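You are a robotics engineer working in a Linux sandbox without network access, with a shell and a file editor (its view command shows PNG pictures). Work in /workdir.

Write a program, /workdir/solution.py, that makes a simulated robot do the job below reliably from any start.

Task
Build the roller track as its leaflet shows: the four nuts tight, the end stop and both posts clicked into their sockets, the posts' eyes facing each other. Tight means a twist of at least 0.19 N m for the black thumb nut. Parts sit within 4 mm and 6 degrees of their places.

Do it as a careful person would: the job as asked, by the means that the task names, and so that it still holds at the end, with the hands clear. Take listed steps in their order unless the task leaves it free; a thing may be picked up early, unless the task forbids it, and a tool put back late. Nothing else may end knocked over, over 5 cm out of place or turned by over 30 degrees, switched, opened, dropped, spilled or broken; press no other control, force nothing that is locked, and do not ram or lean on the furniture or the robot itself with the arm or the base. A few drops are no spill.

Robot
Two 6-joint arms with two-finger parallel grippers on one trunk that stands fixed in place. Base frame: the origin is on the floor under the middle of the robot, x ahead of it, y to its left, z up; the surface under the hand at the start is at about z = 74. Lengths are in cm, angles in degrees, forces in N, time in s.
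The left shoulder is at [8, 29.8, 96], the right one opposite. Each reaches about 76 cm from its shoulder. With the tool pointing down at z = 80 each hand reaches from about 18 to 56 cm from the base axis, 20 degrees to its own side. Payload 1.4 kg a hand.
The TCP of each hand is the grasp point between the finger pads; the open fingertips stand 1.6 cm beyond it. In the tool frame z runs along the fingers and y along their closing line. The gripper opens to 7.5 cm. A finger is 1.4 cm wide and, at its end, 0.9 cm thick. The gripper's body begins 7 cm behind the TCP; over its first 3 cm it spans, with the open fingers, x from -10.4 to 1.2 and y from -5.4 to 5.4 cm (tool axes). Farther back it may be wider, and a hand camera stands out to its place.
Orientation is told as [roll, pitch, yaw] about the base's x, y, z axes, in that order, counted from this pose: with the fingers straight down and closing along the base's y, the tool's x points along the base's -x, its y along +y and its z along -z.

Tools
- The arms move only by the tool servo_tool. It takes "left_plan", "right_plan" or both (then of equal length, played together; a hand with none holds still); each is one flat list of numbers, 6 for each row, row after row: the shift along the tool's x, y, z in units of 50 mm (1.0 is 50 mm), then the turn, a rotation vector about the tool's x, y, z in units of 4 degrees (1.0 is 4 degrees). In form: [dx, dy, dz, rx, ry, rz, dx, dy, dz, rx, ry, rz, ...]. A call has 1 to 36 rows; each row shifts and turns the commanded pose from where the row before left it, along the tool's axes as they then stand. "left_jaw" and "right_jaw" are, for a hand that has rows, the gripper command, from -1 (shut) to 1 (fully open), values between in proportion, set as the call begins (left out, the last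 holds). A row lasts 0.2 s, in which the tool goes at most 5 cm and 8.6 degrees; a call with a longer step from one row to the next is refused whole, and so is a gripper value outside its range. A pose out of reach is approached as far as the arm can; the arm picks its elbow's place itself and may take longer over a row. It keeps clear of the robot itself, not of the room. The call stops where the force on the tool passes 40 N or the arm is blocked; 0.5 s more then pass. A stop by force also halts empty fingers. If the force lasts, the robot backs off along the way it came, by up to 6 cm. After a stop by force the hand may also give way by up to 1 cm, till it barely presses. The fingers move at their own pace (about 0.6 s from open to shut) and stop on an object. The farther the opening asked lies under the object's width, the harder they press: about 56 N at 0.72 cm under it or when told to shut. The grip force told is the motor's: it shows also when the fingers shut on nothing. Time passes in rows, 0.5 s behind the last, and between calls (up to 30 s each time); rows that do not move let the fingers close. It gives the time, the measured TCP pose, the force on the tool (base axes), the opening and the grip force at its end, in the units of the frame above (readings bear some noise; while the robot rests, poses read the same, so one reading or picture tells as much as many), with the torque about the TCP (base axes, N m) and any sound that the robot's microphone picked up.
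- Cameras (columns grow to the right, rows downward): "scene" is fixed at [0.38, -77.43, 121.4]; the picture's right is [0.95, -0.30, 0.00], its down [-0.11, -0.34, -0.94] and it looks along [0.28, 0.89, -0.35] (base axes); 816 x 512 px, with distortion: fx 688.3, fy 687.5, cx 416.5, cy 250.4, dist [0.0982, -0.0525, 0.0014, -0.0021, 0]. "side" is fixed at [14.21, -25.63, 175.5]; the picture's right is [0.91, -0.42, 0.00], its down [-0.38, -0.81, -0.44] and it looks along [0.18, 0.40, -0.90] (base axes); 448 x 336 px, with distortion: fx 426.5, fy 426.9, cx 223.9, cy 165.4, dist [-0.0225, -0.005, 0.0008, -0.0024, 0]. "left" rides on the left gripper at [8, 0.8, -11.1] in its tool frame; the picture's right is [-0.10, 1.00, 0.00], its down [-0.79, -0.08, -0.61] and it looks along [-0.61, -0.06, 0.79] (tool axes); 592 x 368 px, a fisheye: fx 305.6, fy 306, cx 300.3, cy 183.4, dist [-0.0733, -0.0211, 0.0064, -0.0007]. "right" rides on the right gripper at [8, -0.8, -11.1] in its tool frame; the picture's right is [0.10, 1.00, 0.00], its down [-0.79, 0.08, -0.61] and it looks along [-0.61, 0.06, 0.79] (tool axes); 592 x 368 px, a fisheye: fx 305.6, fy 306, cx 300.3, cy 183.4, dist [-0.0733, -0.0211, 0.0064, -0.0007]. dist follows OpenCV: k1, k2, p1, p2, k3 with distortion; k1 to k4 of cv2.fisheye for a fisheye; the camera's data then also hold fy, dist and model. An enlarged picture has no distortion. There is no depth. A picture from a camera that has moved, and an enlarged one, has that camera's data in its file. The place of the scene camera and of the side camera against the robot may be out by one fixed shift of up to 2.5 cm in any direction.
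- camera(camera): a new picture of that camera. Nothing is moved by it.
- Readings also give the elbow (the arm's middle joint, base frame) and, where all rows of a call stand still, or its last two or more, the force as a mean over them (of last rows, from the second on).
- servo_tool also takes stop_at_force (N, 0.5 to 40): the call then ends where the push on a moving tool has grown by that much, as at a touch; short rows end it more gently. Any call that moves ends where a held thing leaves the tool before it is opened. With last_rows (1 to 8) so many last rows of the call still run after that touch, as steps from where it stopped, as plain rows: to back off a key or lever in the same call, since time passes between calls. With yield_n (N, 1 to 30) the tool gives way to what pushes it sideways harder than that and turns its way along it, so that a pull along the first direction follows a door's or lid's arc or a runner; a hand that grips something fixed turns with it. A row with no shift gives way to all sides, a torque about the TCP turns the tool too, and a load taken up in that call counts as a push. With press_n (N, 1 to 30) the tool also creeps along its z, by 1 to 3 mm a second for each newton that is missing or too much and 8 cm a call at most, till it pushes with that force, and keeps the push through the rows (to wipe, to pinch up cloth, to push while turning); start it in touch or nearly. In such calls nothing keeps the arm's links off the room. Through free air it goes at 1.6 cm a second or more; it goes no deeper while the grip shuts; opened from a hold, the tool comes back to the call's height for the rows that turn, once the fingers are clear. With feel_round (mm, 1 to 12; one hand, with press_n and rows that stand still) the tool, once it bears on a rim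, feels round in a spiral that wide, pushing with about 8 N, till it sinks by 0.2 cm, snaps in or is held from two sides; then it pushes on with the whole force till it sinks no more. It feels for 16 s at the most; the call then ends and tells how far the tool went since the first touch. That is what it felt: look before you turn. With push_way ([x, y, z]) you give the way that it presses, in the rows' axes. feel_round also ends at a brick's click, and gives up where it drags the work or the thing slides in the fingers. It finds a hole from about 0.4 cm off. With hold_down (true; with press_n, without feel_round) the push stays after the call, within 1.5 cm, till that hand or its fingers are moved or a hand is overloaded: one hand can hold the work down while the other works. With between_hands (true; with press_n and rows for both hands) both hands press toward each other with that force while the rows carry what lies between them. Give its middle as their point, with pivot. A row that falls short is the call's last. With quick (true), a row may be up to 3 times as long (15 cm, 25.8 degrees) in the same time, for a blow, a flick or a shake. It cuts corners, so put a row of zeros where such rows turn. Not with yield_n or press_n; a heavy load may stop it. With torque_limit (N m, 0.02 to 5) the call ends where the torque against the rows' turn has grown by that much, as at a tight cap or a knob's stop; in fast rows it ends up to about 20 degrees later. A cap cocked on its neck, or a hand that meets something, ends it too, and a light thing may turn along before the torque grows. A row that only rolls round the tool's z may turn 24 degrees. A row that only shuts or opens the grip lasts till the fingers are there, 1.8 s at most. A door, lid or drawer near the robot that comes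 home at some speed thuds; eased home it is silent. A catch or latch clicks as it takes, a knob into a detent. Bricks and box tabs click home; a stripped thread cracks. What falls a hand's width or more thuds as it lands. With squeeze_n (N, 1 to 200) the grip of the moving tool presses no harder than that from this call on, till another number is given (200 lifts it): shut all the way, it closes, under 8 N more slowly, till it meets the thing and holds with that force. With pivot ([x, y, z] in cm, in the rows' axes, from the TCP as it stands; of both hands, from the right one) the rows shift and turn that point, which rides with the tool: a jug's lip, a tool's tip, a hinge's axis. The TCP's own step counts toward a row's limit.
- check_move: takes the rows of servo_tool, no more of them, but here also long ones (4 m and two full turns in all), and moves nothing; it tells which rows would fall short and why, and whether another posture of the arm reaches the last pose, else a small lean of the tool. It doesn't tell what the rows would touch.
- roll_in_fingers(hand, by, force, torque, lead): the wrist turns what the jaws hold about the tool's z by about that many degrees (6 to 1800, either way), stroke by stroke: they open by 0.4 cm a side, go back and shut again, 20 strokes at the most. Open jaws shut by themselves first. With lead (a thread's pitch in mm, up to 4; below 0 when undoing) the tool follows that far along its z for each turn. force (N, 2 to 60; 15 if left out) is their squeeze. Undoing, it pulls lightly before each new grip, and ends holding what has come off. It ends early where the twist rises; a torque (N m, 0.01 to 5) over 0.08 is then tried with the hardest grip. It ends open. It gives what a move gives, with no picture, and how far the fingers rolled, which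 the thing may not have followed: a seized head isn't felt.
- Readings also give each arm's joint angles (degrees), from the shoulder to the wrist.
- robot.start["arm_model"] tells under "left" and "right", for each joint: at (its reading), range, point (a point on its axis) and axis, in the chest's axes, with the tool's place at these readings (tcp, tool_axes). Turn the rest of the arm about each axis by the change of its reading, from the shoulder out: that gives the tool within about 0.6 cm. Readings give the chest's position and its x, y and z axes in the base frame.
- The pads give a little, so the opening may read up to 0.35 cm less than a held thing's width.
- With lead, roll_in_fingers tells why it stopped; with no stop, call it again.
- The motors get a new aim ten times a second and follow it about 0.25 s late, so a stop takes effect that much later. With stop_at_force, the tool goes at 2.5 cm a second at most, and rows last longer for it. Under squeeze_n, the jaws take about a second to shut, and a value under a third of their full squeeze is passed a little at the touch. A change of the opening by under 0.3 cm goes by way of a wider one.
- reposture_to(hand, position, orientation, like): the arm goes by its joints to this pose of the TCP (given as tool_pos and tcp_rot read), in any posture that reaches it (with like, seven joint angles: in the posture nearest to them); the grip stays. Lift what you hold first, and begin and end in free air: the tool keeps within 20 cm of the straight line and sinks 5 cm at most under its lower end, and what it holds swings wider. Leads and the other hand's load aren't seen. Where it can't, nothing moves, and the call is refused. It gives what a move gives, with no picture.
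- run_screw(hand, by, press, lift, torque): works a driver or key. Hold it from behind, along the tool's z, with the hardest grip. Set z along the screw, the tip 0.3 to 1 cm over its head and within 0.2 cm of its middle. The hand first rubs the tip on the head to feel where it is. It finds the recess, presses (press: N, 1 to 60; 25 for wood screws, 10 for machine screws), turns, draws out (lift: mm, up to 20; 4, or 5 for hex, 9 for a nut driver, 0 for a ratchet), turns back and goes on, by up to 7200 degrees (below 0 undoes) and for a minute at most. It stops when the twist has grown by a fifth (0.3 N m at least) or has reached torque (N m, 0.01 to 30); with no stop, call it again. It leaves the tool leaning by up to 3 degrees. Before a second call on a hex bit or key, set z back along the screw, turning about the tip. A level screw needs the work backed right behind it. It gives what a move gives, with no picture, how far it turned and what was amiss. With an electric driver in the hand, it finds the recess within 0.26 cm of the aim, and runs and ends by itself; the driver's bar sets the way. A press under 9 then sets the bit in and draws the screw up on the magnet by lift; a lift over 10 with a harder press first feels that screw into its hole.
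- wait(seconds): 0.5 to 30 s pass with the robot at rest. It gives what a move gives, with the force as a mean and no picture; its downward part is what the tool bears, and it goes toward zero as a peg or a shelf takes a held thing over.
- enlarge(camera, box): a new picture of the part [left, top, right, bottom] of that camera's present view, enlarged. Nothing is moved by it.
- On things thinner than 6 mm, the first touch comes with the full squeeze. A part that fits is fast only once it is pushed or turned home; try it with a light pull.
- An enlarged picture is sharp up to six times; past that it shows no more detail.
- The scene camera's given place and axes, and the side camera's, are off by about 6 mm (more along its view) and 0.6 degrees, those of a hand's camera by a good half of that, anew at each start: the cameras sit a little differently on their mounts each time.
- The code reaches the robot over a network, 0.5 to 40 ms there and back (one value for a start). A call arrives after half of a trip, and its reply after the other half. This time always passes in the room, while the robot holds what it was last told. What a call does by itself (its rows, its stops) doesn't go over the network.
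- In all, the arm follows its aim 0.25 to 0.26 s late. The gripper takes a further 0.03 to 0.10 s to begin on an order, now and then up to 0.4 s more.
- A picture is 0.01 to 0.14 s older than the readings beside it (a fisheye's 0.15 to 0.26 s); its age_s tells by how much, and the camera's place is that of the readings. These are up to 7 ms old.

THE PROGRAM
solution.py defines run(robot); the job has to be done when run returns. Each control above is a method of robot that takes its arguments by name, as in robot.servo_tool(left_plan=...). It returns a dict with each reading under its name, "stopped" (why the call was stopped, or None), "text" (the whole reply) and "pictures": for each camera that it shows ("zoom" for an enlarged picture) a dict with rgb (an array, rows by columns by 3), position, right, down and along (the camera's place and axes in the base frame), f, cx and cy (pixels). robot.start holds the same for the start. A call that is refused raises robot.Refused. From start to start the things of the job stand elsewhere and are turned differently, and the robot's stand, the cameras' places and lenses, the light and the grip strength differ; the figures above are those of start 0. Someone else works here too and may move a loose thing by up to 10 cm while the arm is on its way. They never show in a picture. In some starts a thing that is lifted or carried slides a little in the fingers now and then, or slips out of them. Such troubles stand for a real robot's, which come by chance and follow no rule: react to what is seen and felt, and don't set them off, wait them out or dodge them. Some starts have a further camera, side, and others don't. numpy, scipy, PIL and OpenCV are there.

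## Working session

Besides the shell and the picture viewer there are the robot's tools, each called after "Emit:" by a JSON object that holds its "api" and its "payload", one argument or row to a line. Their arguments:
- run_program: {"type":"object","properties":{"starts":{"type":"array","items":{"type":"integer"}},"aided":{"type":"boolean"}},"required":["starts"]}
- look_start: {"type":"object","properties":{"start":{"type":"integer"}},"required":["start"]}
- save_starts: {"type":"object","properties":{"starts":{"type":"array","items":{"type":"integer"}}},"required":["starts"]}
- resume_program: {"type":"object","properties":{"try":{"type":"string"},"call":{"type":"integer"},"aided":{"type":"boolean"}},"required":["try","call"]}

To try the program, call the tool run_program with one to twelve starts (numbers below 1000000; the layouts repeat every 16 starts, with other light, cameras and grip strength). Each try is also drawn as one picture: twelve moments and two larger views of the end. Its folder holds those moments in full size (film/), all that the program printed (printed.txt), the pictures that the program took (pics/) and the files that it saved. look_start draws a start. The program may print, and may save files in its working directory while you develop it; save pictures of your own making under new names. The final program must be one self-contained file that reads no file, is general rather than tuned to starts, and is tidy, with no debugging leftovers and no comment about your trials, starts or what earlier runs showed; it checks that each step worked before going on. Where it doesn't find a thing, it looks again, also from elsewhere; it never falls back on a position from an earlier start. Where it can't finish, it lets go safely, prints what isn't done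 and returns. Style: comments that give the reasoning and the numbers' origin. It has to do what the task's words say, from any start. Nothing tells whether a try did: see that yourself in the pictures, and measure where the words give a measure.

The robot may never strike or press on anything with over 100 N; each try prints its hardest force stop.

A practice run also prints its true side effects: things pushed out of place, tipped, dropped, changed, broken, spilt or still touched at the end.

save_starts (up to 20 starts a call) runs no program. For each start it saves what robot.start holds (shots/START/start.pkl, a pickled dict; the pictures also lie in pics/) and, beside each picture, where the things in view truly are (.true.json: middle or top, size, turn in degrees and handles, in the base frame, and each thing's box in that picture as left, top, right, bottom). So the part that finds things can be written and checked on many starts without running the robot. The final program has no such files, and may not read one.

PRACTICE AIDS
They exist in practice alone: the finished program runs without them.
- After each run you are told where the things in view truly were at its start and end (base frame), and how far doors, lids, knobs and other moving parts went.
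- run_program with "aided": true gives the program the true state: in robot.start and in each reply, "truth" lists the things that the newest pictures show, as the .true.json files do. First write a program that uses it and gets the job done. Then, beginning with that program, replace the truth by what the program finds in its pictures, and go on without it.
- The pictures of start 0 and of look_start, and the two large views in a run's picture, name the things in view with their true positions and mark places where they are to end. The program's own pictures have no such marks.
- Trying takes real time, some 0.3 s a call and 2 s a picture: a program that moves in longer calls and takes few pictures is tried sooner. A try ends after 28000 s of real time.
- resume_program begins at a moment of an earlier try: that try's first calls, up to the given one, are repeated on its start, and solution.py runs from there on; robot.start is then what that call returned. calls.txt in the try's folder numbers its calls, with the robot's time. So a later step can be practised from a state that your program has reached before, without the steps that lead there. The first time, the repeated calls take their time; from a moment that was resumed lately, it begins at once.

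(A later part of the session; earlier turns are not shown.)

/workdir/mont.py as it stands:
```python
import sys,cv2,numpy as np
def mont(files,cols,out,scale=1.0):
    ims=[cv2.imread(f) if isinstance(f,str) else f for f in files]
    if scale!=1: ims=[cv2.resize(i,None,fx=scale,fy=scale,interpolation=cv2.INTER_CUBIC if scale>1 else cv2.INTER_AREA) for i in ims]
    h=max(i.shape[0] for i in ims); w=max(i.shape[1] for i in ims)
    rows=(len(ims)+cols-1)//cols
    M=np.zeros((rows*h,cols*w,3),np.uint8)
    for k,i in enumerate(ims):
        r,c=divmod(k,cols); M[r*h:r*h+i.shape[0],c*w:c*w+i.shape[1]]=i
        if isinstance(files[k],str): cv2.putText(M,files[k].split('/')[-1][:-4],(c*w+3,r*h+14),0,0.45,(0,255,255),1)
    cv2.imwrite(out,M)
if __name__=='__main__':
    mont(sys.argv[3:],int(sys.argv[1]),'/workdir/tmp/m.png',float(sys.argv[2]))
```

View /workdir/tmp/m.png

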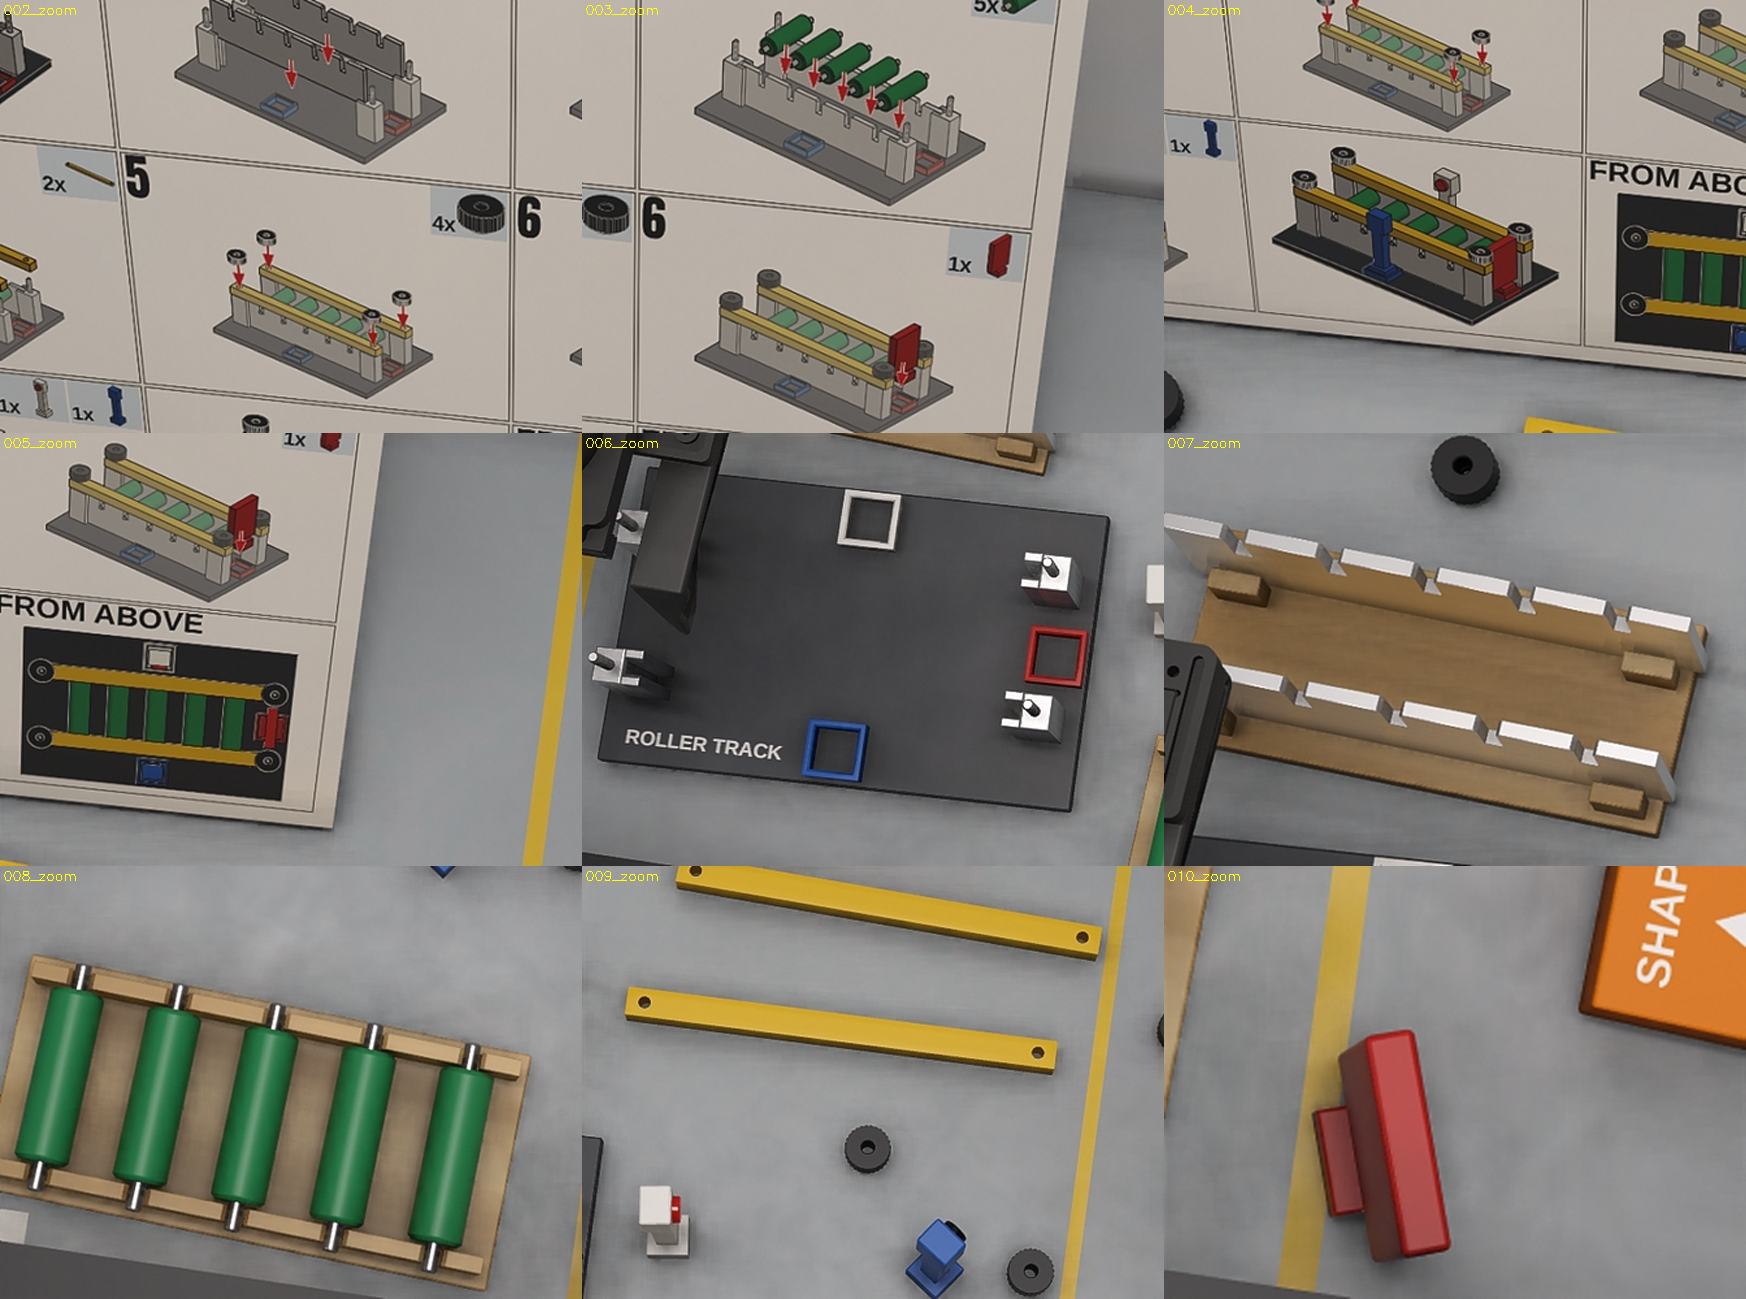

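```bash
cd /workdir; python3 -c "
import json,glob
S={}
for f in glob.glob('shots/*/pics/*.true.json'):
    for t in json.load(open(f))['things']:
        S.setdefault(t['name'],set()).add((tuple(t['size']),tuple(t['foot_top_z']),tuple(k for k in t)))
for k in S: print(k,S[k])
import pickle,numpy as np
for s in range(16):
    st=pickle.load(open(f'shots/{s}/start.pkl','rb'))
    for c,p in st['pictures'].items():
        if c!='right': print(s,c,p['rgb'].shape,p['position'],p['along'],p['f'],p['cx'],p['cy'],p['dist'])
"
cat > solution.py <<'EOF'
import numpy as np, cv2, time, os
from scipy.spatial.transform import Rotation as Rot
R0=np.diag([-1.,1,-1])
def run(robot):
    print(os.getcwd(), os.listdir('.'), os.cpu_count())
    def show(r,n):
        print(n,'t',r['clock'],r['left_tool_pos'],r['left_tcp_rot'],r['left_ft_force'],r['left_joint angles'],r['stopped'],list(r.get('pictures',{})))
    def call(n,**k):
        t=time.time(); r=robot.servo_tool(**k); show(r,n); print('   real',round(time.time()-t,2)); return r
    show(robot.start,'start')
    r=call('zero',left_plan=[0]*6); print(r['text']); print(list(r))
    for i in range(3): r=call('zero',left_plan=[0]*6)
    for i in range(6): r=call('x-1mm',left_plan=[-0.02,0,0,0,0,0])
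    for i in range(6): r=call('x+1mm',left_plan=[0.02,0,0,0,0,0])
    r=call('down5',left_plan=[0,0,1,0,0,0])
    for i in range(2): r=call('zero',left_plan=[0]*6)
    r=call('y5',left_plan=[0,1,0,0,0,0])
    r=call('y-5',left_plan=[0,-1,0,0,0,0])
    r=call('up5',left_plan=[0,0,-1,0,0,0])
    t=time.time(); print(type(r['pictures'])); p=r['pictures']; print({c:(type(v),v['rgb'].shape) for c,v in p.items()}, time.time()-t)
    t=time.time(); r=robot.camera(camera='left'); print(r['text'],list(r),time.time()-t)
    t=time.time(); r=robot.enlarge(camera='left',box=[200,100,400,240]); print(r['text'],list(r),time.time()-t, {k:v for k,v in r['pictures']['zoom'].items() if k!='rgb'})
    t=time.time(); r=robot.enlarge(camera='left',box=[0,0,592,368]); print(r['text'],list(r),time.time()-t, {k:v for k,v in r['pictures']['zoom'].items() if k!='rgb'})
    t=time.time(); r=robot.enlarge(camera='left',box=[400,20,500,90]); print(r['text'],list(r),time.time()-t, {k:v for k,v in r['pictures']['zoom'].items() if k!='rgb'})
    t=time.time(); r=robot.check_move(left_plan=[-8,0,3,0,0,0]); print(r,time.time()-t)
    t=time.time(); r=robot.wait(seconds=0.5); print(r,time.time()-t)
    for box in ([140,0,280,90],[130,0,200,50],[140,30,210,85]):
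        r=robot.enlarge(camera='side',box=box)
EOF
```

```text
track bed {((25.0, 16.0, 7.8), (74.0, 81.8), ('name', 'centre', 'size', 'yaw', 'tilt', 'foot_top_z', 'box'))}
notched side plate {((19.8, 0.6, 4.6), (74.8, 79.4), ('name', 'centre', 'size', 'yaw', 'tilt', 'foot_top_z', 'box'))}
guide rail {((23.6, 1.6, 1.2), (74.0, 75.2), ('name', 'centre', 'size', 'yaw', 'tilt', 'foot_top_z')), ((23.6, 1.6, 1.2), (74.0, 75.2), ('name', 'centre', 'size', 'yaw', 'tilt', 'foot_top_z', 'box'))}
track roller {((2.0, 2.0, 8.4), (74.8, 77.1), ('name', 'centre', 'size', 'yaw', 'tilt', 'foot_top_z', 'box'))}
black thumb nut {((2.5, 2.5, 1.4), (74.0, 75.4), ('name', 'centre', 'size', 'yaw', 'tilt', 'foot_top_z', 'box')), ((2.5, 2.5, 1.4), (74.0, 75.4), ('name', 'centre', 'size', 'yaw', 'tilt', 'foot_top_z'))}
light sender {((2.2, 2.3, 8.4), (74.0, 82.4), ('name', 'centre', 'size', 'yaw', 'tilt', 'foot_top_z', 'box')), ((2.2, 2.3, 8.4), (74.0, 82.4), ('name', 'centre', 'size', 'yaw', 'tilt', 'foot_top_z'))}
reflector post {((2.2, 2.3, 8.4), (74.0, 82.4), ('name', 'centre', 'size', 'yaw', 'tilt', 'foot_top_z', 'box')), ((2.2, 2.3, 8.4), (74.0, 82.4), ('name', 'centre', 'size', 'yaw', 'tilt', 'foot_top_z'))}
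0 scene (512, 816, 3) [  0.38 -77.43 121.4 ] [ 0.2823  0.8921 -0.3528] 688.3 416.5 250.4 [ 0.0982 -0.0525  0.0014 -0.0021  0.    ]
0 left (368, 592, 3) [ 20.7   28.13 108.32] [ 0.6149 -0.0588 -0.7864] 305.6 300.3 183.4 [-0.0733 -0.0211  0.0064 -0.0007]
0 side (336, 448, 3) [ 14.21 -25.63 175.5 ] [ 0.185   0.3994 -0.8979] 426.5 223.9 165.4 [-0.0225 -0.005   0.0008 -0.0024  0.    ]
1 scene (512, 816, 3) [ -8.5   67.04 110.62] [ 0.6356 -0.7259 -0.263 ] 688.3 416.5 250.4 [ 0.0982 -0.0525  0.0014 -0.0021  0.    ]
1 left (368, 592, 3) [ 23.94  24.   114.13] [ 0.6161 -0.068  -0.7847] 305.6 300.3 183.4 [-0.0733 -0.0211  0.0064 -0.0007]
1 side (336, 448, 3) [ 2.5220e+01 -8.0000e-02  1.7719e+02] [ 0.1422 -0.0369 -0.9892] 336.1 223.9 165.4 [-0.0225 -0.005   0.0008 -0.0024  0.    ]
2 scene (512, 816, 3) [ 13.71  89.33 113.74] [ 0.2812 -0.8882 -0.3634] 688.3 416.5 250.4 [ 0.0982 -0.0525  0.0014 -0.0021  0.    ]
2 left (368, 592, 3) [ 23.39  37.06 110.9 ] [ 0.6124 -0.0675 -0.7877] 305.6 300.3 183.4 [-0.0733 -0.0211  0.0064 -0.0007]
2 side (336, 448, 3) [ 15.27 -11.57 178.64] [ 0.2474  0.1866 -0.9508] 371.3 223.9 165.4 [-0.0225 -0.005   0.0008 -0.0024  0.    ]
3 scene (512, 816, 3) [ 10.48  97.87 125.98] [ 0.2398 -0.8605 -0.4495] 688.3 416.5 250.4 [ 0.0982 -0.0525  0.0014 -0.0021  0.    ]
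3 left (368, 592, 3) [ 15.98  32.25 112.43] [ 0.6139 -0.0648 -0.7867] 305.6 300.3 183.4 [-0.0733 -0.0211  0.0064 -0.0007]
3 side (336, 448, 3) [  3.84  21.87 213.9 ] [ 0.2077 -0.0311 -0.9777] 441.1 223.9 165.4 [-0.0225 -0.005   0.0008 -0.0024  0.    ]
4 scene (512, 816, 3) [  6.54 115.69 110.85] [ 0.3491 -0.9209 -0.1732] 688.3 416.5 250.4 [ 0.0982 -0.0525  0.0014 -0.0021  0.    ]
4 left (368, 592, 3) [ 23.06  25.41 108.32] [ 0.6145 -0.0669 -0.786 ] 305.6 300.3 183.4 [-0.0733 -0.0211  0.0064 -0.0007]
4 side (336, 448, 3) [ 26.75  -9.27 179.34] [ 0.0952  0.1178 -0.9885] 266.0 223.9 165.4 [-0.0225 -0.005   0.0008 -0.0024  0.    ]
5 scene (512, 816, 3) [  5.09  79.05 118.74] [ 0.4685 -0.7812 -0.4127] 682.7 416.5 250.4 [ 0.0982 -0.0525  0.0014 -0.0021  0.    ]
5 left (368, 592, 3) [ 24.01  23.87 108.44] [ 0.6134 -0.0617 -0.7873] 305.6 300.3 183.4 [-0.0733 -0.0211  0.0064 -0.0007]
5 side (336, 448, 3) [  5.42  24.55 208.67] [ 0.261  -0.1811 -0.9482] 441.1 223.9 165.4 [-0.0225 -0.005   0.0008 -0.0024  0.    ]
6 scene (512, 816, 3) [9.0000e-02 1.0317e+02 1.3424e+02] [ 0.3047 -0.8659 -0.3967] 688.3 416.5 250.4 [ 0.0982 -0.0525  0.0014 -0.0021  0.    ]
6 left (368, 592, 3) [ 22.58  14.13 108.39] [ 0.6105 -0.0743 -0.7885] 305.6 300.3 183.4 [-0.0733 -0.0211  0.0064 -0.0007]
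6 side (336, 448, 3) [ 12.85  -7.58 179.7 ] [ 0.2095 -0.0411 -0.977 ] 392.5 223.9 165.4 [-0.0225 -0.005   0.0008 -0.0024  0.    ]
7 scene (512, 816, 3) [  6.91 113.84 112.72] [ 0.2381 -0.9503 -0.2004] 688.3 416.5 250.4 [ 0.0982 -0.0525  0.0014 -0.0021  0.    ]
7 left (368, 592, 3) [ 25.9   21.01 108.37] [ 0.6115 -0.0708 -0.7881] 305.6 300.3 183.4 [-0.0733 -0.0211  0.0064 -0.0007]
7 side (336, 448, 3) [ 13.08 -20.11 178.12] [ 0.1751  0.2414 -0.9545] 367.3 223.9 165.4 [-0.0225 -0.005   0.0008 -0.0024  0.    ]
8 scene (512, 816, 3) [ 27.   -85.3  106.03] [ 0.0704  0.9798 -0.1871] 688.3 416.5 250.4 [ 0.0982 -0.0525  0.0014 -0.0021  0.    ]
8 left (368, 592, 3) [ 18.33  30.42 108.32] [ 0.6137 -0.0617 -0.7871] 305.6 300.3 183.4 [-0.0733 -0.0211  0.0064 -0.0007]
8 side (336, 448, 3) [ 13.82  -4.53 178.33] [ 0.1613  0.0234 -0.9866] 338.8 223.9 165.4 [-0.0225 -0.005   0.0008 -0.0024  0.    ]
9 scene (512, 816, 3) [ 27.    76.07 115.27] [ 0.107  -0.9337 -0.3416] 688.3 416.5 250.4 [ 0.0982 -0.0525  0.0014 -0.0021  0.    ]
9 left (368, 592, 3) [ 17.61  10.72 112.19] [ 0.615  -0.0661 -0.7857] 305.6 300.3 183.4 [-0.0733 -0.0211  0.0064 -0.0007]
9 side (336, 448, 3) [ 12.3  -28.32 175.86] [ 0.2669  0.2728 -0.9243] 364.1 223.9 165.4 [-0.0225 -0.005   0.0008 -0.0024  0.    ]
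10 scene (512, 816, 3) [ 13.72  75.38 126.54] [ 0.4031 -0.7703 -0.494 ] 688.3 416.5 250.4 [ 0.0982 -0.0525  0.0014 -0.0021  0.    ]
10 left (368, 592, 3) [ 23.49  24.57 112.17] [ 0.6127 -0.0692 -0.7873] 305.6 300.3 183.4 [-0.0733 -0.0211  0.0064 -0.0007]
10 side (336, 448, 3) [ 12.21  -9.71 175.21] [ 0.2876  0.0484 -0.9565] 369.6 223.9 165.4 [-0.0225 -0.005   0.0008 -0.0024  0.    ]
11 scene (512, 816, 3) [ 33.93  69.3  111.41] [ 0.0783 -0.9405 -0.3306] 688.3 416.5 250.4 [ 0.0982 -0.0525  0.0014 -0.0021  0.    ]
11 left (368, 592, 3) [ 23.57  11.86 108.41] [ 0.6117 -0.0725 -0.7878] 305.6 300.3 183.4 [-0.0733 -0.0211  0.0064 -0.0007]
11 side (336, 448, 3) [ 23.39 -36.94 170.44] [ 0.1599  0.3684 -0.9158] 402.0 223.9 165.4 [-0.0225 -0.005   0.0008 -0.0024  0.    ]
12 scene (512, 816, 3) [ 17.74  75.02 113.43] [ 0.3051 -0.8917 -0.3344] 688.3 416.5 250.4 [ 0.0982 -0.0525  0.0014 -0.0021  0.    ]
12 left (368, 592, 3) [ 21.16  17.12 113.89] [ 0.6148 -0.0642 -0.786 ] 305.6 300.3 183.4 [-0.0733 -0.0211  0.0064 -0.0007]
12 side (336, 448, 3) [  9.34 -13.11 175.06] [ 0.2602  0.0123 -0.9655] 376.3 223.9 165.4 [-0.0225 -0.005   0.0008 -0.0024  0.    ]
13 scene (512, 816, 3) [  -3.8  -109.42  119.07] [ 0.3254  0.8993 -0.2922] 688.3 416.5 250.4 [ 0.0982 -0.0525  0.0014 -0.0021  0.    ]
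13 left (368, 592, 3) [ 18.97   4.96 108.35] [ 0.6161 -0.0675 -0.7848] 305.6 300.3 183.4 [-0.0733 -0.0211  0.0064 -0.0007]
13 side (336, 448, 3) [ -0.75   7.18 203.85] [ 0.3454 -0.082  -0.9349] 441.1 223.9 165.4 [-0.0225 -0.005   0.0008 -0.0024  0.    ]
14 scene (512, 816, 3) [ 34.98  83.68 114.04] [ 0.1464 -0.9345 -0.3244] 688.3 416.5 250.4 [ 0.0982 -0.0525  0.0014 -0.0021  0.    ]
14 left (368, 592, 3) [ 24.02  24.1  108.31] [ 0.6167 -0.0601 -0.7849] 305.6 300.3 183.4 [-0.0733 -0.0211  0.0064 -0.0007]
14 side (336, 448, 3) [ 28.78   3.43 180.69] [ 0.1521 -0.1119 -0.982 ] 276.8 223.9 165.4 [-0.0225 -0.005   0.0008 -0.0024  0.    ]
15 scene (512, 816, 3) [  9.86  70.98 118.53] [ 0.4005 -0.8245 -0.3997] 688.3 416.5 250.4 [ 0.0982 -0.0525  0.0014 -0.0021  0.    ]
15 left (368, 592, 3) [ 18.56   7.39 108.44] [ 0.6088 -0.0746 -0.7897] 305.6 300.3 183.4 [-0.0733 -0.0211  0.0064 -0.0007]
15 side (336, 448, 3) [ 34.29  12.75 205.58] [ 0.0018 -0.0829 -0.9966] 441.1 223.9 165.4 [-0.0225 -0.005   0.0008 -0.0024  0.    ]
```

Emit:
{"api": "run_program", "payload": {
  "starts": [8]
}}

```text
start 8: the program ran to its end; ended at 17 s after 31 calls; force stops 0; side effects: none; picture: runs/003_start8/film.png
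truly, at the start (base frame, cm): track bed middle [29.9, 24.7, 77.9], turned -88.0 degrees; notched side plate middle [42.3, 25.9, 77.1], turned -93.0 degrees; guide rail middle [46.3, 0.7, 74.6], turned -89.0 degrees; notched side plate middle [47.5, 25.6, 77.1], turned -93.0 degrees; guide rail middle [53.7, -0.8, 74.6], turned -92.0 degrees; track roller middle [22.7, 6.3, 76.0], turned -93.0 degrees; track roller middle [22.5, 2.7, 76.0], turned -93.0 degrees; track roller middle [22.3, -0.9, 76.0], turned -93.0 degrees; track roller middle [22.1, -4.5, 76.0], turned -93.0 degrees; track roller middle [21.9, -8.1, 76.0], turned -93.0 degrees; black thumb nut middle [34.5, -11.3, 74.7], turned 138.0 degrees; black thumb nut middle [49.0, -17.6, 74.7], turned -68.0 degrees; black thumb nut middle [53.3, 26.2, 74.7], turned 145.0 degrees; black thumb nut middle [39.9, -1.7, 74.7], turned -27.0 degrees; light sender middle [33.9, -6.2, 78.2], turned -126.0 degrees; reflector post middle [33.6, 8.1, 78.2], turned 8.0 degrees
truly, at the end (base frame, cm): track bed middle [29.9, 24.7, 77.9], turned -88.0 degrees; notched side plate middle [42.3, 25.9, 77.1], turned -93.0 degrees; guide rail middle [46.3, 0.7, 74.6], turned -89.0 degrees; notched side plate middle [47.5, 25.6, 77.1], turned -93.0 degrees; guide rail middle [53.7, -0.8, 74.6], turned -92.0 degrees; track roller middle [22.7, 6.3, 76.0], turned -93.0 degrees; track roller middle [22.5, 2.7, 76.0], turned -93.0 degrees; track roller middle [22.3, -0.9, 76.0], turned -93.0 degrees; track roller middle [22.1, -4.5, 76.0], turned -93.0 degrees; track roller middle [21.9, -8.1, 76.0], turned -93.0 degrees; black thumb nut middle [34.5, -11.3, 74.7], turned 138.0 degrees; black thumb nut middle [49.0, -17.6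, 74.7], turned -68.0 degrees; black thumb nut middle [53.3, 26.2, 74.7], turned 145.0 degrees; black thumb nut middle [39.9, -1.7, 74.7], turned -27.0 degrees; light sender middle [33.9, -6.2, 78.2], turned -126.0 degrees; reflector post middle [33.6, 8.1, 78.2], turned 8.0 degrees
55]), 'along': array([ 0.6318, -0.0688, -0.772 ]), 'f': 138.0, 'cx': 295.8, 'cy': 295.8, 'age_s': 0.223}
3.04 times; it has an f, cx and cy of its own ['stopped', 'text', '3.04 times; it has an f, cx and cy of its own', 'pictures'] 1.373420000076294 {'position': array([ 18.73,  30.47, 107.95]), 'right': array([0.115 , 0.9934, 0.0052]), 'down': array([ 0.7695, -0.0924,  0.6319]), 'along': array([ 0.6282, -0.0686, -0.775 ]), 'f': 927.7, 'cx': -330.7, 'cy': 827.5, 'age_s': 0.22}
{'stopped': None, 'text': 'left hand would fall short: row 1 (row 1: joint 4 at its end (1 is at the shoulder); short by 14.3 cm and 0.0 degrees; no clear posture reaches the last pose from here)', 'left hand would fall short': 'row 1 (row 1: joint 4 at its end (1 is at the shoulder); short by 14.3 cm and 0.0 degrees; no clear posture reaches the last pose from here)', 'pictures': {}} 0.22560763359069824
{'stopped': None, 'text': 'clock: 16.9\nleft_tool_pos: [26.58, 29.57, 97.2]\nleft_tcp_rot: [0.3, -0.5, -1.1]\nleft_ft_force: [-0.2, 0.0, -1.7]\nleft_mean force: [0.09, 0.31, -1.21]\nleft_torque: [0.01, -0.01, -0.01]\nleft_width: 7.51\nleft_grip_force: 0.1\nleft_joint angles: [1.3, -5.2, 0.0, 111.3, 73.5, 90.3, 0.3]\nleft_elbow: [5.74, 29.81, 122.42]\nright_tool_pos: [30.83, -36.92, 97.02]\nright_tcp_rot: [-0.4, 0.6, -0.6]\nright_ft_force: [1.2, 0.4, -0.1]\nright_mean force: [-0.03, -0.27, 0.33]\nright_torque: [0.02, 0.01, -0.01]\nright_width: 7.51\nright_grip_force: 0.0\nright_joint angles: [-13.1, 6.6, 0.0, 99.9, 73.9,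 90.5, -12.6]\nright_elbow: [10.74, -30.93, 122.18]\nchest position: [0.01, 0.01, 96.0]\nchest axes: [[1.0, 0.0, 0.0], [0.0, 1.0, 0.0], [0.0, 0.0, 1.0]]', 'clock': 16.9, 'left_tool_pos': [26.58, 29.57, 97.2], 'left_tcp_rot': [0.3, -0.5, -1.1], 'left_ft_force': [-0.2, 0.0, -1.7], 'left_mean force': [0.09, 0.31, -1.21], 'left_torque': [0.01, -0.01, -0.01], 'left_width': 7.51, 'left_grip_force': 0.1, 'left_joint angles': [1.3, -5.2, 0.0, 111.3, 73.5, 90.3, 0.3], 'left_elbow': [5.74, 29.81, 122.42], 'right_tool_pos': [30.83, -36.92, 97.02], 'right_tcp_rot': [-0.4, 0.6, -0.6], 'right_ft_force': [1.2, 0.4, -0.1], 'right_mean force': [-0.03, -0.27, 0.33], 'right_torque': [0.02, 0.01, -0.01], 'right_width': 7.51, 'right_grip_force': 0.0, 'right_joint angles': [-13.1, 6.6, 0.0, 99.9, 73.9, 90.5, -12.6], 'right_elbow': [10.74, -30.93, 122.18], 'chest position': [0.01, 0.01, 96.0], 'chest axes': [[1.0, 0.0, 0.0], [0.0, 1.0, 0.0], [0.0, 0.0, 1.0]], 'pictures': {}} 0.60780930519104
```

```bash
cd /workdir; d=$(ls -d runs/* | tail -1); cat $d/printed.txt; ls $d/pics
```

```text
/workdir/runs/003_start8 ['.link', 'solution.py', 'printed.txt', 'pics'] 2
start t 0.0 [26.37, 29.68, 97.27] [0.3, -0.4, -0.6] [-0.3, 0.2, -1.0] [1.1, -5.6, 0.0, 111.5, 73.7, 90.3, 0.5] None ['scene', 'right', 'left', 'side']
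zero t 0.8 [26.39, 29.68, 97.27] [0.4, -0.4, -0.6] [0.8, 0.1, 0.3] [1.1, -5.6, 0.0, 111.5, 73.7, 90.4, 0.5] None []
   real 0.76
clock: 0.8
left_tool_pos: [26.39, 29.68, 97.27]
left_tcp_rot: [0.4, -0.4, -0.6]
left_ft_force: [0.8, 0.1, 0.3]
left_mean force: [-0.37, 0.03, -0.21]
left_torque: [-0.02, 0.04, 0.01]
left_width: 7.51
left_grip_force: 0.0
left_joint angles: [1.1, -5.6, 0.0, 111.5, 73.7, 90.4, 0.5]
left_elbow: [5.54, 30.09, 122.37]
right_tool_pos: [30.82, -36.92, 97.02]
right_tcp_rot: [-0.4, 0.6, -0.6]
right_ft_force: [1.4, -0.1, 0.1]
right_mean force: [0.1, 0.2, 0.01]
right_torque: [0.0, 0.03, -0.03]
right_width: 7.51
right_grip_force: 0.1
right_joint angles: [-13.1, 6.6, 0.0, 99.9, 73.9, 90.5, -12.6]
right_elbow: [10.74, -30.93, 122.18]
left joints allow a turn about the tool's z of: [130.0, -120.0]
chest position: [0.01, 0.01, 96.0]
chest axes: [[1.0, 0.0, 0.0], [0.0, 1.0, 0.0], [0.0, 0.0, 1.0]]
['stopped', 'text', 'clock', 'left_tool_pos', 'left_tcp_rot', 'left_ft_force', 'left_mean force', 'left_torque', 'left_width', 'left_grip_force', 'left_joint angles', 'left_elbow', 'right_tool_pos', 'right_tcp_rot', 'right_ft_force', 'right_mean force', 'right_torque', 'right_width', 'right_grip_force', 'right_joint angles', 'right_elbow', "left joints allow a turn about the tool's z of", 'chest position', 'chest axes', 'pictures']
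zero t 1.5 [26.39, 29.68, 97.27] [0.4, -0.4, -0.6] [-0.5, 0.7, 0.1] [1.1, -5.6, 0.0, 111.5, 73.7, 90.4, 0.5] None []
   real 0.67
zero t 2.2 [26.39, 29.68, 97.27] [0.4, -0.4, -0.6] [0.3, 0.6, 0.4] [1.1, -5.6, 0.0, 111.5, 73.7, 90.4, 0.5] None []
   real 0.67
zero t 2.9 [26.39, 29.68, 97.27] [0.4, -0.4, -0.6] [0.7, -0.1, 0.6] [1.1, -5.6, 0.0, 111.5, 73.7, 90.4, 0.5] None []
   real 0.68
x-1mm t 3.6 [26.39, 29.68, 97.27] [0.4, -0.4, -0.6] [0.1, -0.4, 0.8] [1.1, -5.6, 0.0, 111.5, 73.7, 90.4, 0.5] None []
   real 0.7
x-1mm t 4.3 [26.41, 29.68, 97.26] [0.4, -0.4, -0.6] [-1.5, 0.7, -0.7] [1.1, -5.5, 0.0, 111.5, 73.7, 90.4, 0.5] None []
   real 0.59
x-1mm t 5.1 [26.54, 29.65, 97.26] [0.4, -0.3, -0.6] [-1.7, 0.4, -0.3] [1.1, -5.2, 0.0, 111.2, 73.7, 90.4, 0.5] None []
   real 0.61
x-1mm t 5.8 [26.64, 29.66, 97.26] [0.4, -0.3, -0.6] [-1.7, 0.5, -0.9] [1.1, -5.0, 0.0, 111.0, 73.7, 90.4, 0.5] None []
   real 1.3
x-1mm t 6.5 [26.73, 29.67, 97.22] [0.4, -0.3, -0.6] [-1.6, 0.3, -1.4] [1.1, -4.8, 0.0, 110.9, 73.6, 90.4, 0.5] None []
   real 0.57
x-1mm t 7.2 [26.87, 29.66, 97.3] [0.4, -0.4, -0.6] [-0.3, 0.6, -0.4] [1.1, -4.6, 0.0, 110.5, 73.7, 90.4, 0.5] None []
   real 0.62
x+1mm t 7.9 [26.89, 29.66, 97.29] [0.4, -0.4, -0.6] [-0.5, -0.3, -0.3] [1.1, -4.5, 0.0, 110.5, 73.7, 90.4, 0.5] None []
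   real 0.64
x+1mm t 8.6 [26.84, 29.67, 97.28] [0.4, -0.3, -0.5] [1.4, 0.0, 0.5] [1.0, -4.6, 0.0, 110.6, 73.7, 90.4, 0.5] None []
   real 0.67
x+1mm t 9.3 [26.77, 29.7, 97.27] [0.4, -0.3, -0.5] [1.3, -0.7, -0.2] [1.0, -4.7, 0.0, 110.7, 73.7, 90.4, 0.5] None []
   real 0.52
x+1mm t 10.1 [26.57, 29.69, 97.23] [0.4, -0.3, -0.5] [1.1, 0.5, 0.2] [1.0, -5.1, 0.0, 111.1, 73.7, 90.4, 0.5] None []
   real 0.63
x+1mm t 10.8 [26.57, 29.69, 97.22] [0.4, -0.2, -0.5] [1.7, 0.0, 0.9] [1.0, -5.1, 0.0, 111.2, 73.7, 90.4, 0.5] None []
   real 1.24
x+1mm t 11.5 [26.48, 29.71, 97.26] [0.4, -0.3, -0.5] [1.7, -0.8, 0.0] [1.0, -5.3, 0.0, 111.3, 73.7, 90.4, 0.5] None []
   real 0.52
down5 t 12.2 [25.63, 29.69, 92.58] [0.4, 1.4, -0.5] [0.1, 0.2, -0.3] [1.1, -4.2, 0.0, 121.3, 64.3, 90.4, 0.5] None []
   real 0.69
zero t 12.9 [26.32, 29.67, 92.34] [0.4, -0.3, -0.6] [-0.2, -0.1, -0.1] [1.1, -4.2, 0.0, 121.5, 62.4, 90.4, 0.5] None []
   real 0.64
zero t 13.6 [26.31, 29.67, 92.34] [0.4, -0.3, -0.6] [0.2, 0.1, 1.0] [1.1, -4.2, 0.0, 121.5, 62.4, 90.4, 0.5] None []
   real 0.61
y5 t 14.3 [26.22, 34.4, 92.19] [0.4, -0.1, 1.3] [-1.7, -0.6, -0.6] [-10.1, -3.3, 0.0, 121.1, 62.0, 90.4, -8.9] None []
   real 0.56
y-5 t 15.1 [26.41, 29.93, 92.19] [0.3, -0.1, -2.3] [1.7, -0.4, -0.3] [0.7, -3.8, 0.0, 121.6, 62.0, 90.3, -1.6] None []
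   real 0.56
up5 t 15.8 [27.33, 29.62, 96.97] [0.3, -2.2, -1.1] [0.8, 1.0, -0.9] [1.2, -5.2, 0.0, 111.6, 71.4, 90.3, 0.1] None []
   real 0.53
<class 'dict'>
{} 1.4066696166992188e-05
taken ['stopped', 'text', 'taken', 'pictures'] 1.9583635330200195
2.73 times; it has an f, cx and cy of its own ['stopped', 'text', '2.73 times; it has an f, cx and cy of its own', 'pictures'] 1.471071481704712 {'position': array([ 18.82,  30.45, 107.86]), 'right': array([0.1154, 0.9933, 0.0061]), 'down': array([ 0.7654, -0.0928,  0.6369]), 'along': array([ 0.6332, -0.0689, -0.7709]), 'f': 835.7, 'cx': 296.8, 'cy': 336.9, 'age_s': 0.213}
0.45 times; it has an f, cx and cy of its own ['stopped', 'text', '0.45 times; it has an f, cx and cy of its own', 'pictures'] 1.4555602073669434 {'position': array([ 18.79,  30.45, 107.88]), 'right': array([0.1154, 0.9933, 0.0059]), 'down': array([ 0.7665, -0.0928,  0.6355]), 'along': array([ 0.6318, -0.0688, -0.772 ]), 'f': 138.0, 'cx': 295.8, 'cy': 295.8, 'age_s': 0.223}
3.04 times; it has an f, cx and cy of its own ['stopped', 'text', '3.04 times; it has an f, cx and cy of its own', 'pictures'] 1.373420000076294 {'position': array([ 18.73,  30.47, 107.95]), 'right': array([0.115 , 0.9934, 0.0052]), 'down': array([ 0.7695, -0.0924,  0.6319]), 'along': array([ 0.6282, -0.0686, -0.775 ]), 'f': 927.7, 'cx': -330.7, 'cy': 827.5, 'age_s': 0.22}
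{'stopped': None, 'text': 'left hand would fall short: row 1 (row 1: joint 4 at its end (1 is at the shoulder); short by 14.3 cm and 0.0 degrees; no clear posture reaches the last pose from here)', 'left hand would fall short': 'row 1 (row 1: joint 4 at its end (1 is at the shoulder); short by 14.3 cm and 0.0 degrees; no clear posture reaches the last pose from here)', 'pictures': {}} 0.22560763359069824
{'stopped': None, 'text': 'clock: 16.9\nleft_tool_pos: [26.58, 29.57, 97.2]\nleft_tcp_rot: [0.3, -0.5, -1.1]\nleft_ft_force: [-0.2, 0.0, -1.7]\nleft_mean force: [0.09, 0.31, -1.21]\nleft_torque: [0.01, -0.01, -0.01]\nleft_width: 7.51\nleft_grip_force: 0.1\nleft_joint angles: [1.3, -5.2, 0.0, 111.3, 73.5, 90.3, 0.3]\nleft_elbow: [5.74, 29.81, 122.42]\nright_tool_pos: [30.83, -36.92, 97.02]\nright_tcp_rot: [-0.4, 0.6, -0.6]\nright_ft_force: [1.2, 0.4, -0.1]\nright_mean force: [-0.03, -0.27, 0.33]\nright_torque: [0.02, 0.01, -0.01]\nright_width: 7.51\nright_grip_force: 0.0\nright_joint angles: [-13.1, 6.6, 0.0, 99.9, 73.9, 90.5, -12.6]\nright_elbow: [10.74, -30.93, 122.18]\nchest position: [0.01, 0.01, 96.0]\nchest axes: [[1.0, 0.0, 0.0], [0.0, 1.0, 0.0], [0.0, 0.0, 1.0]]', 'clock': 16.9, 'left_tool_pos': [26.58, 29.57, 97.2], 'left_tcp_rot': [0.3, -0.5, -1.1], 'left_ft_force': [-0.2, 0.0, -1.7], 'left_mean force': [0.09, 0.31, -1.21], 'left_torque': [0.01, -0.01, -0.01], 'left_width': 7.51, 'left_grip_force': 0.1, 'left_joint angles': [1.3, -5.2, 0.0, 111.3, 73.5, 90.3, 0.3], 'left_elbow': [5.74, 29.81, 122.42], 'right_tool_pos': [30.83, -36.92, 97.02], 'right_tcp_rot': [-0.4, 0.6, -0.6], 'right_ft_force': [1.2, 0.4, -0.1], 'right_mean force': [-0.03, -0.27, 0.33], 'right_torque': [0.02, 0.01, -0.01], 'right_width': 7.51, 'right_grip_force': 0.0, 'right_joint angles': [-13.1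, 6.6, 0.0, 99.9, 73.9, 90.5, -12.6], 'right_elbow': [10.74, -30.93, 122.18], 'chest position': [0.01, 0.01, 96.0], 'chest axes': [[1.0, 0.0, 0.0], [0.0, 1.0, 0.0], [0.0, 0.0, 1.0]], 'pictures': {}} 0.60780930519104
000_left.json
000_left.png
000_right.json
000_right.png
000_scene.json
000_scene.png
000_side.json
000_side.png
026_left.json
026_left.png
027_zoom.json
027_zoom.png
028_zoom.json
028_zoom.png
029_zoom.json
029_zoom.png
032_zoom.json
032_zoom.png
033_zoom.json
033_zoom.png
034_zoom.json
034_zoom.png
```

```bash
cd /workdir; d=runs/003_start8/pics; python3 mont.py 3 1 $d/026_left.png $d/027_zoom.png $d/028_zoom.png $d/029_zoom.png $d/032_zoom.png $d/033_zoom.png $d/034_zoom.png $d/000_right.png; cat $d/028_zoom.json
```

```text
{"position": [18.79, 30.45, 107.88], "right": [0.1154, 0.9933, 0.0059], "down": [0.7665, -0.0928, 0.6355], "along": [0.6318, -0.0688, -0.772], "f": 138.0, "cx": 295.8, "cy": 295.8, "age_s": 0.223}
```

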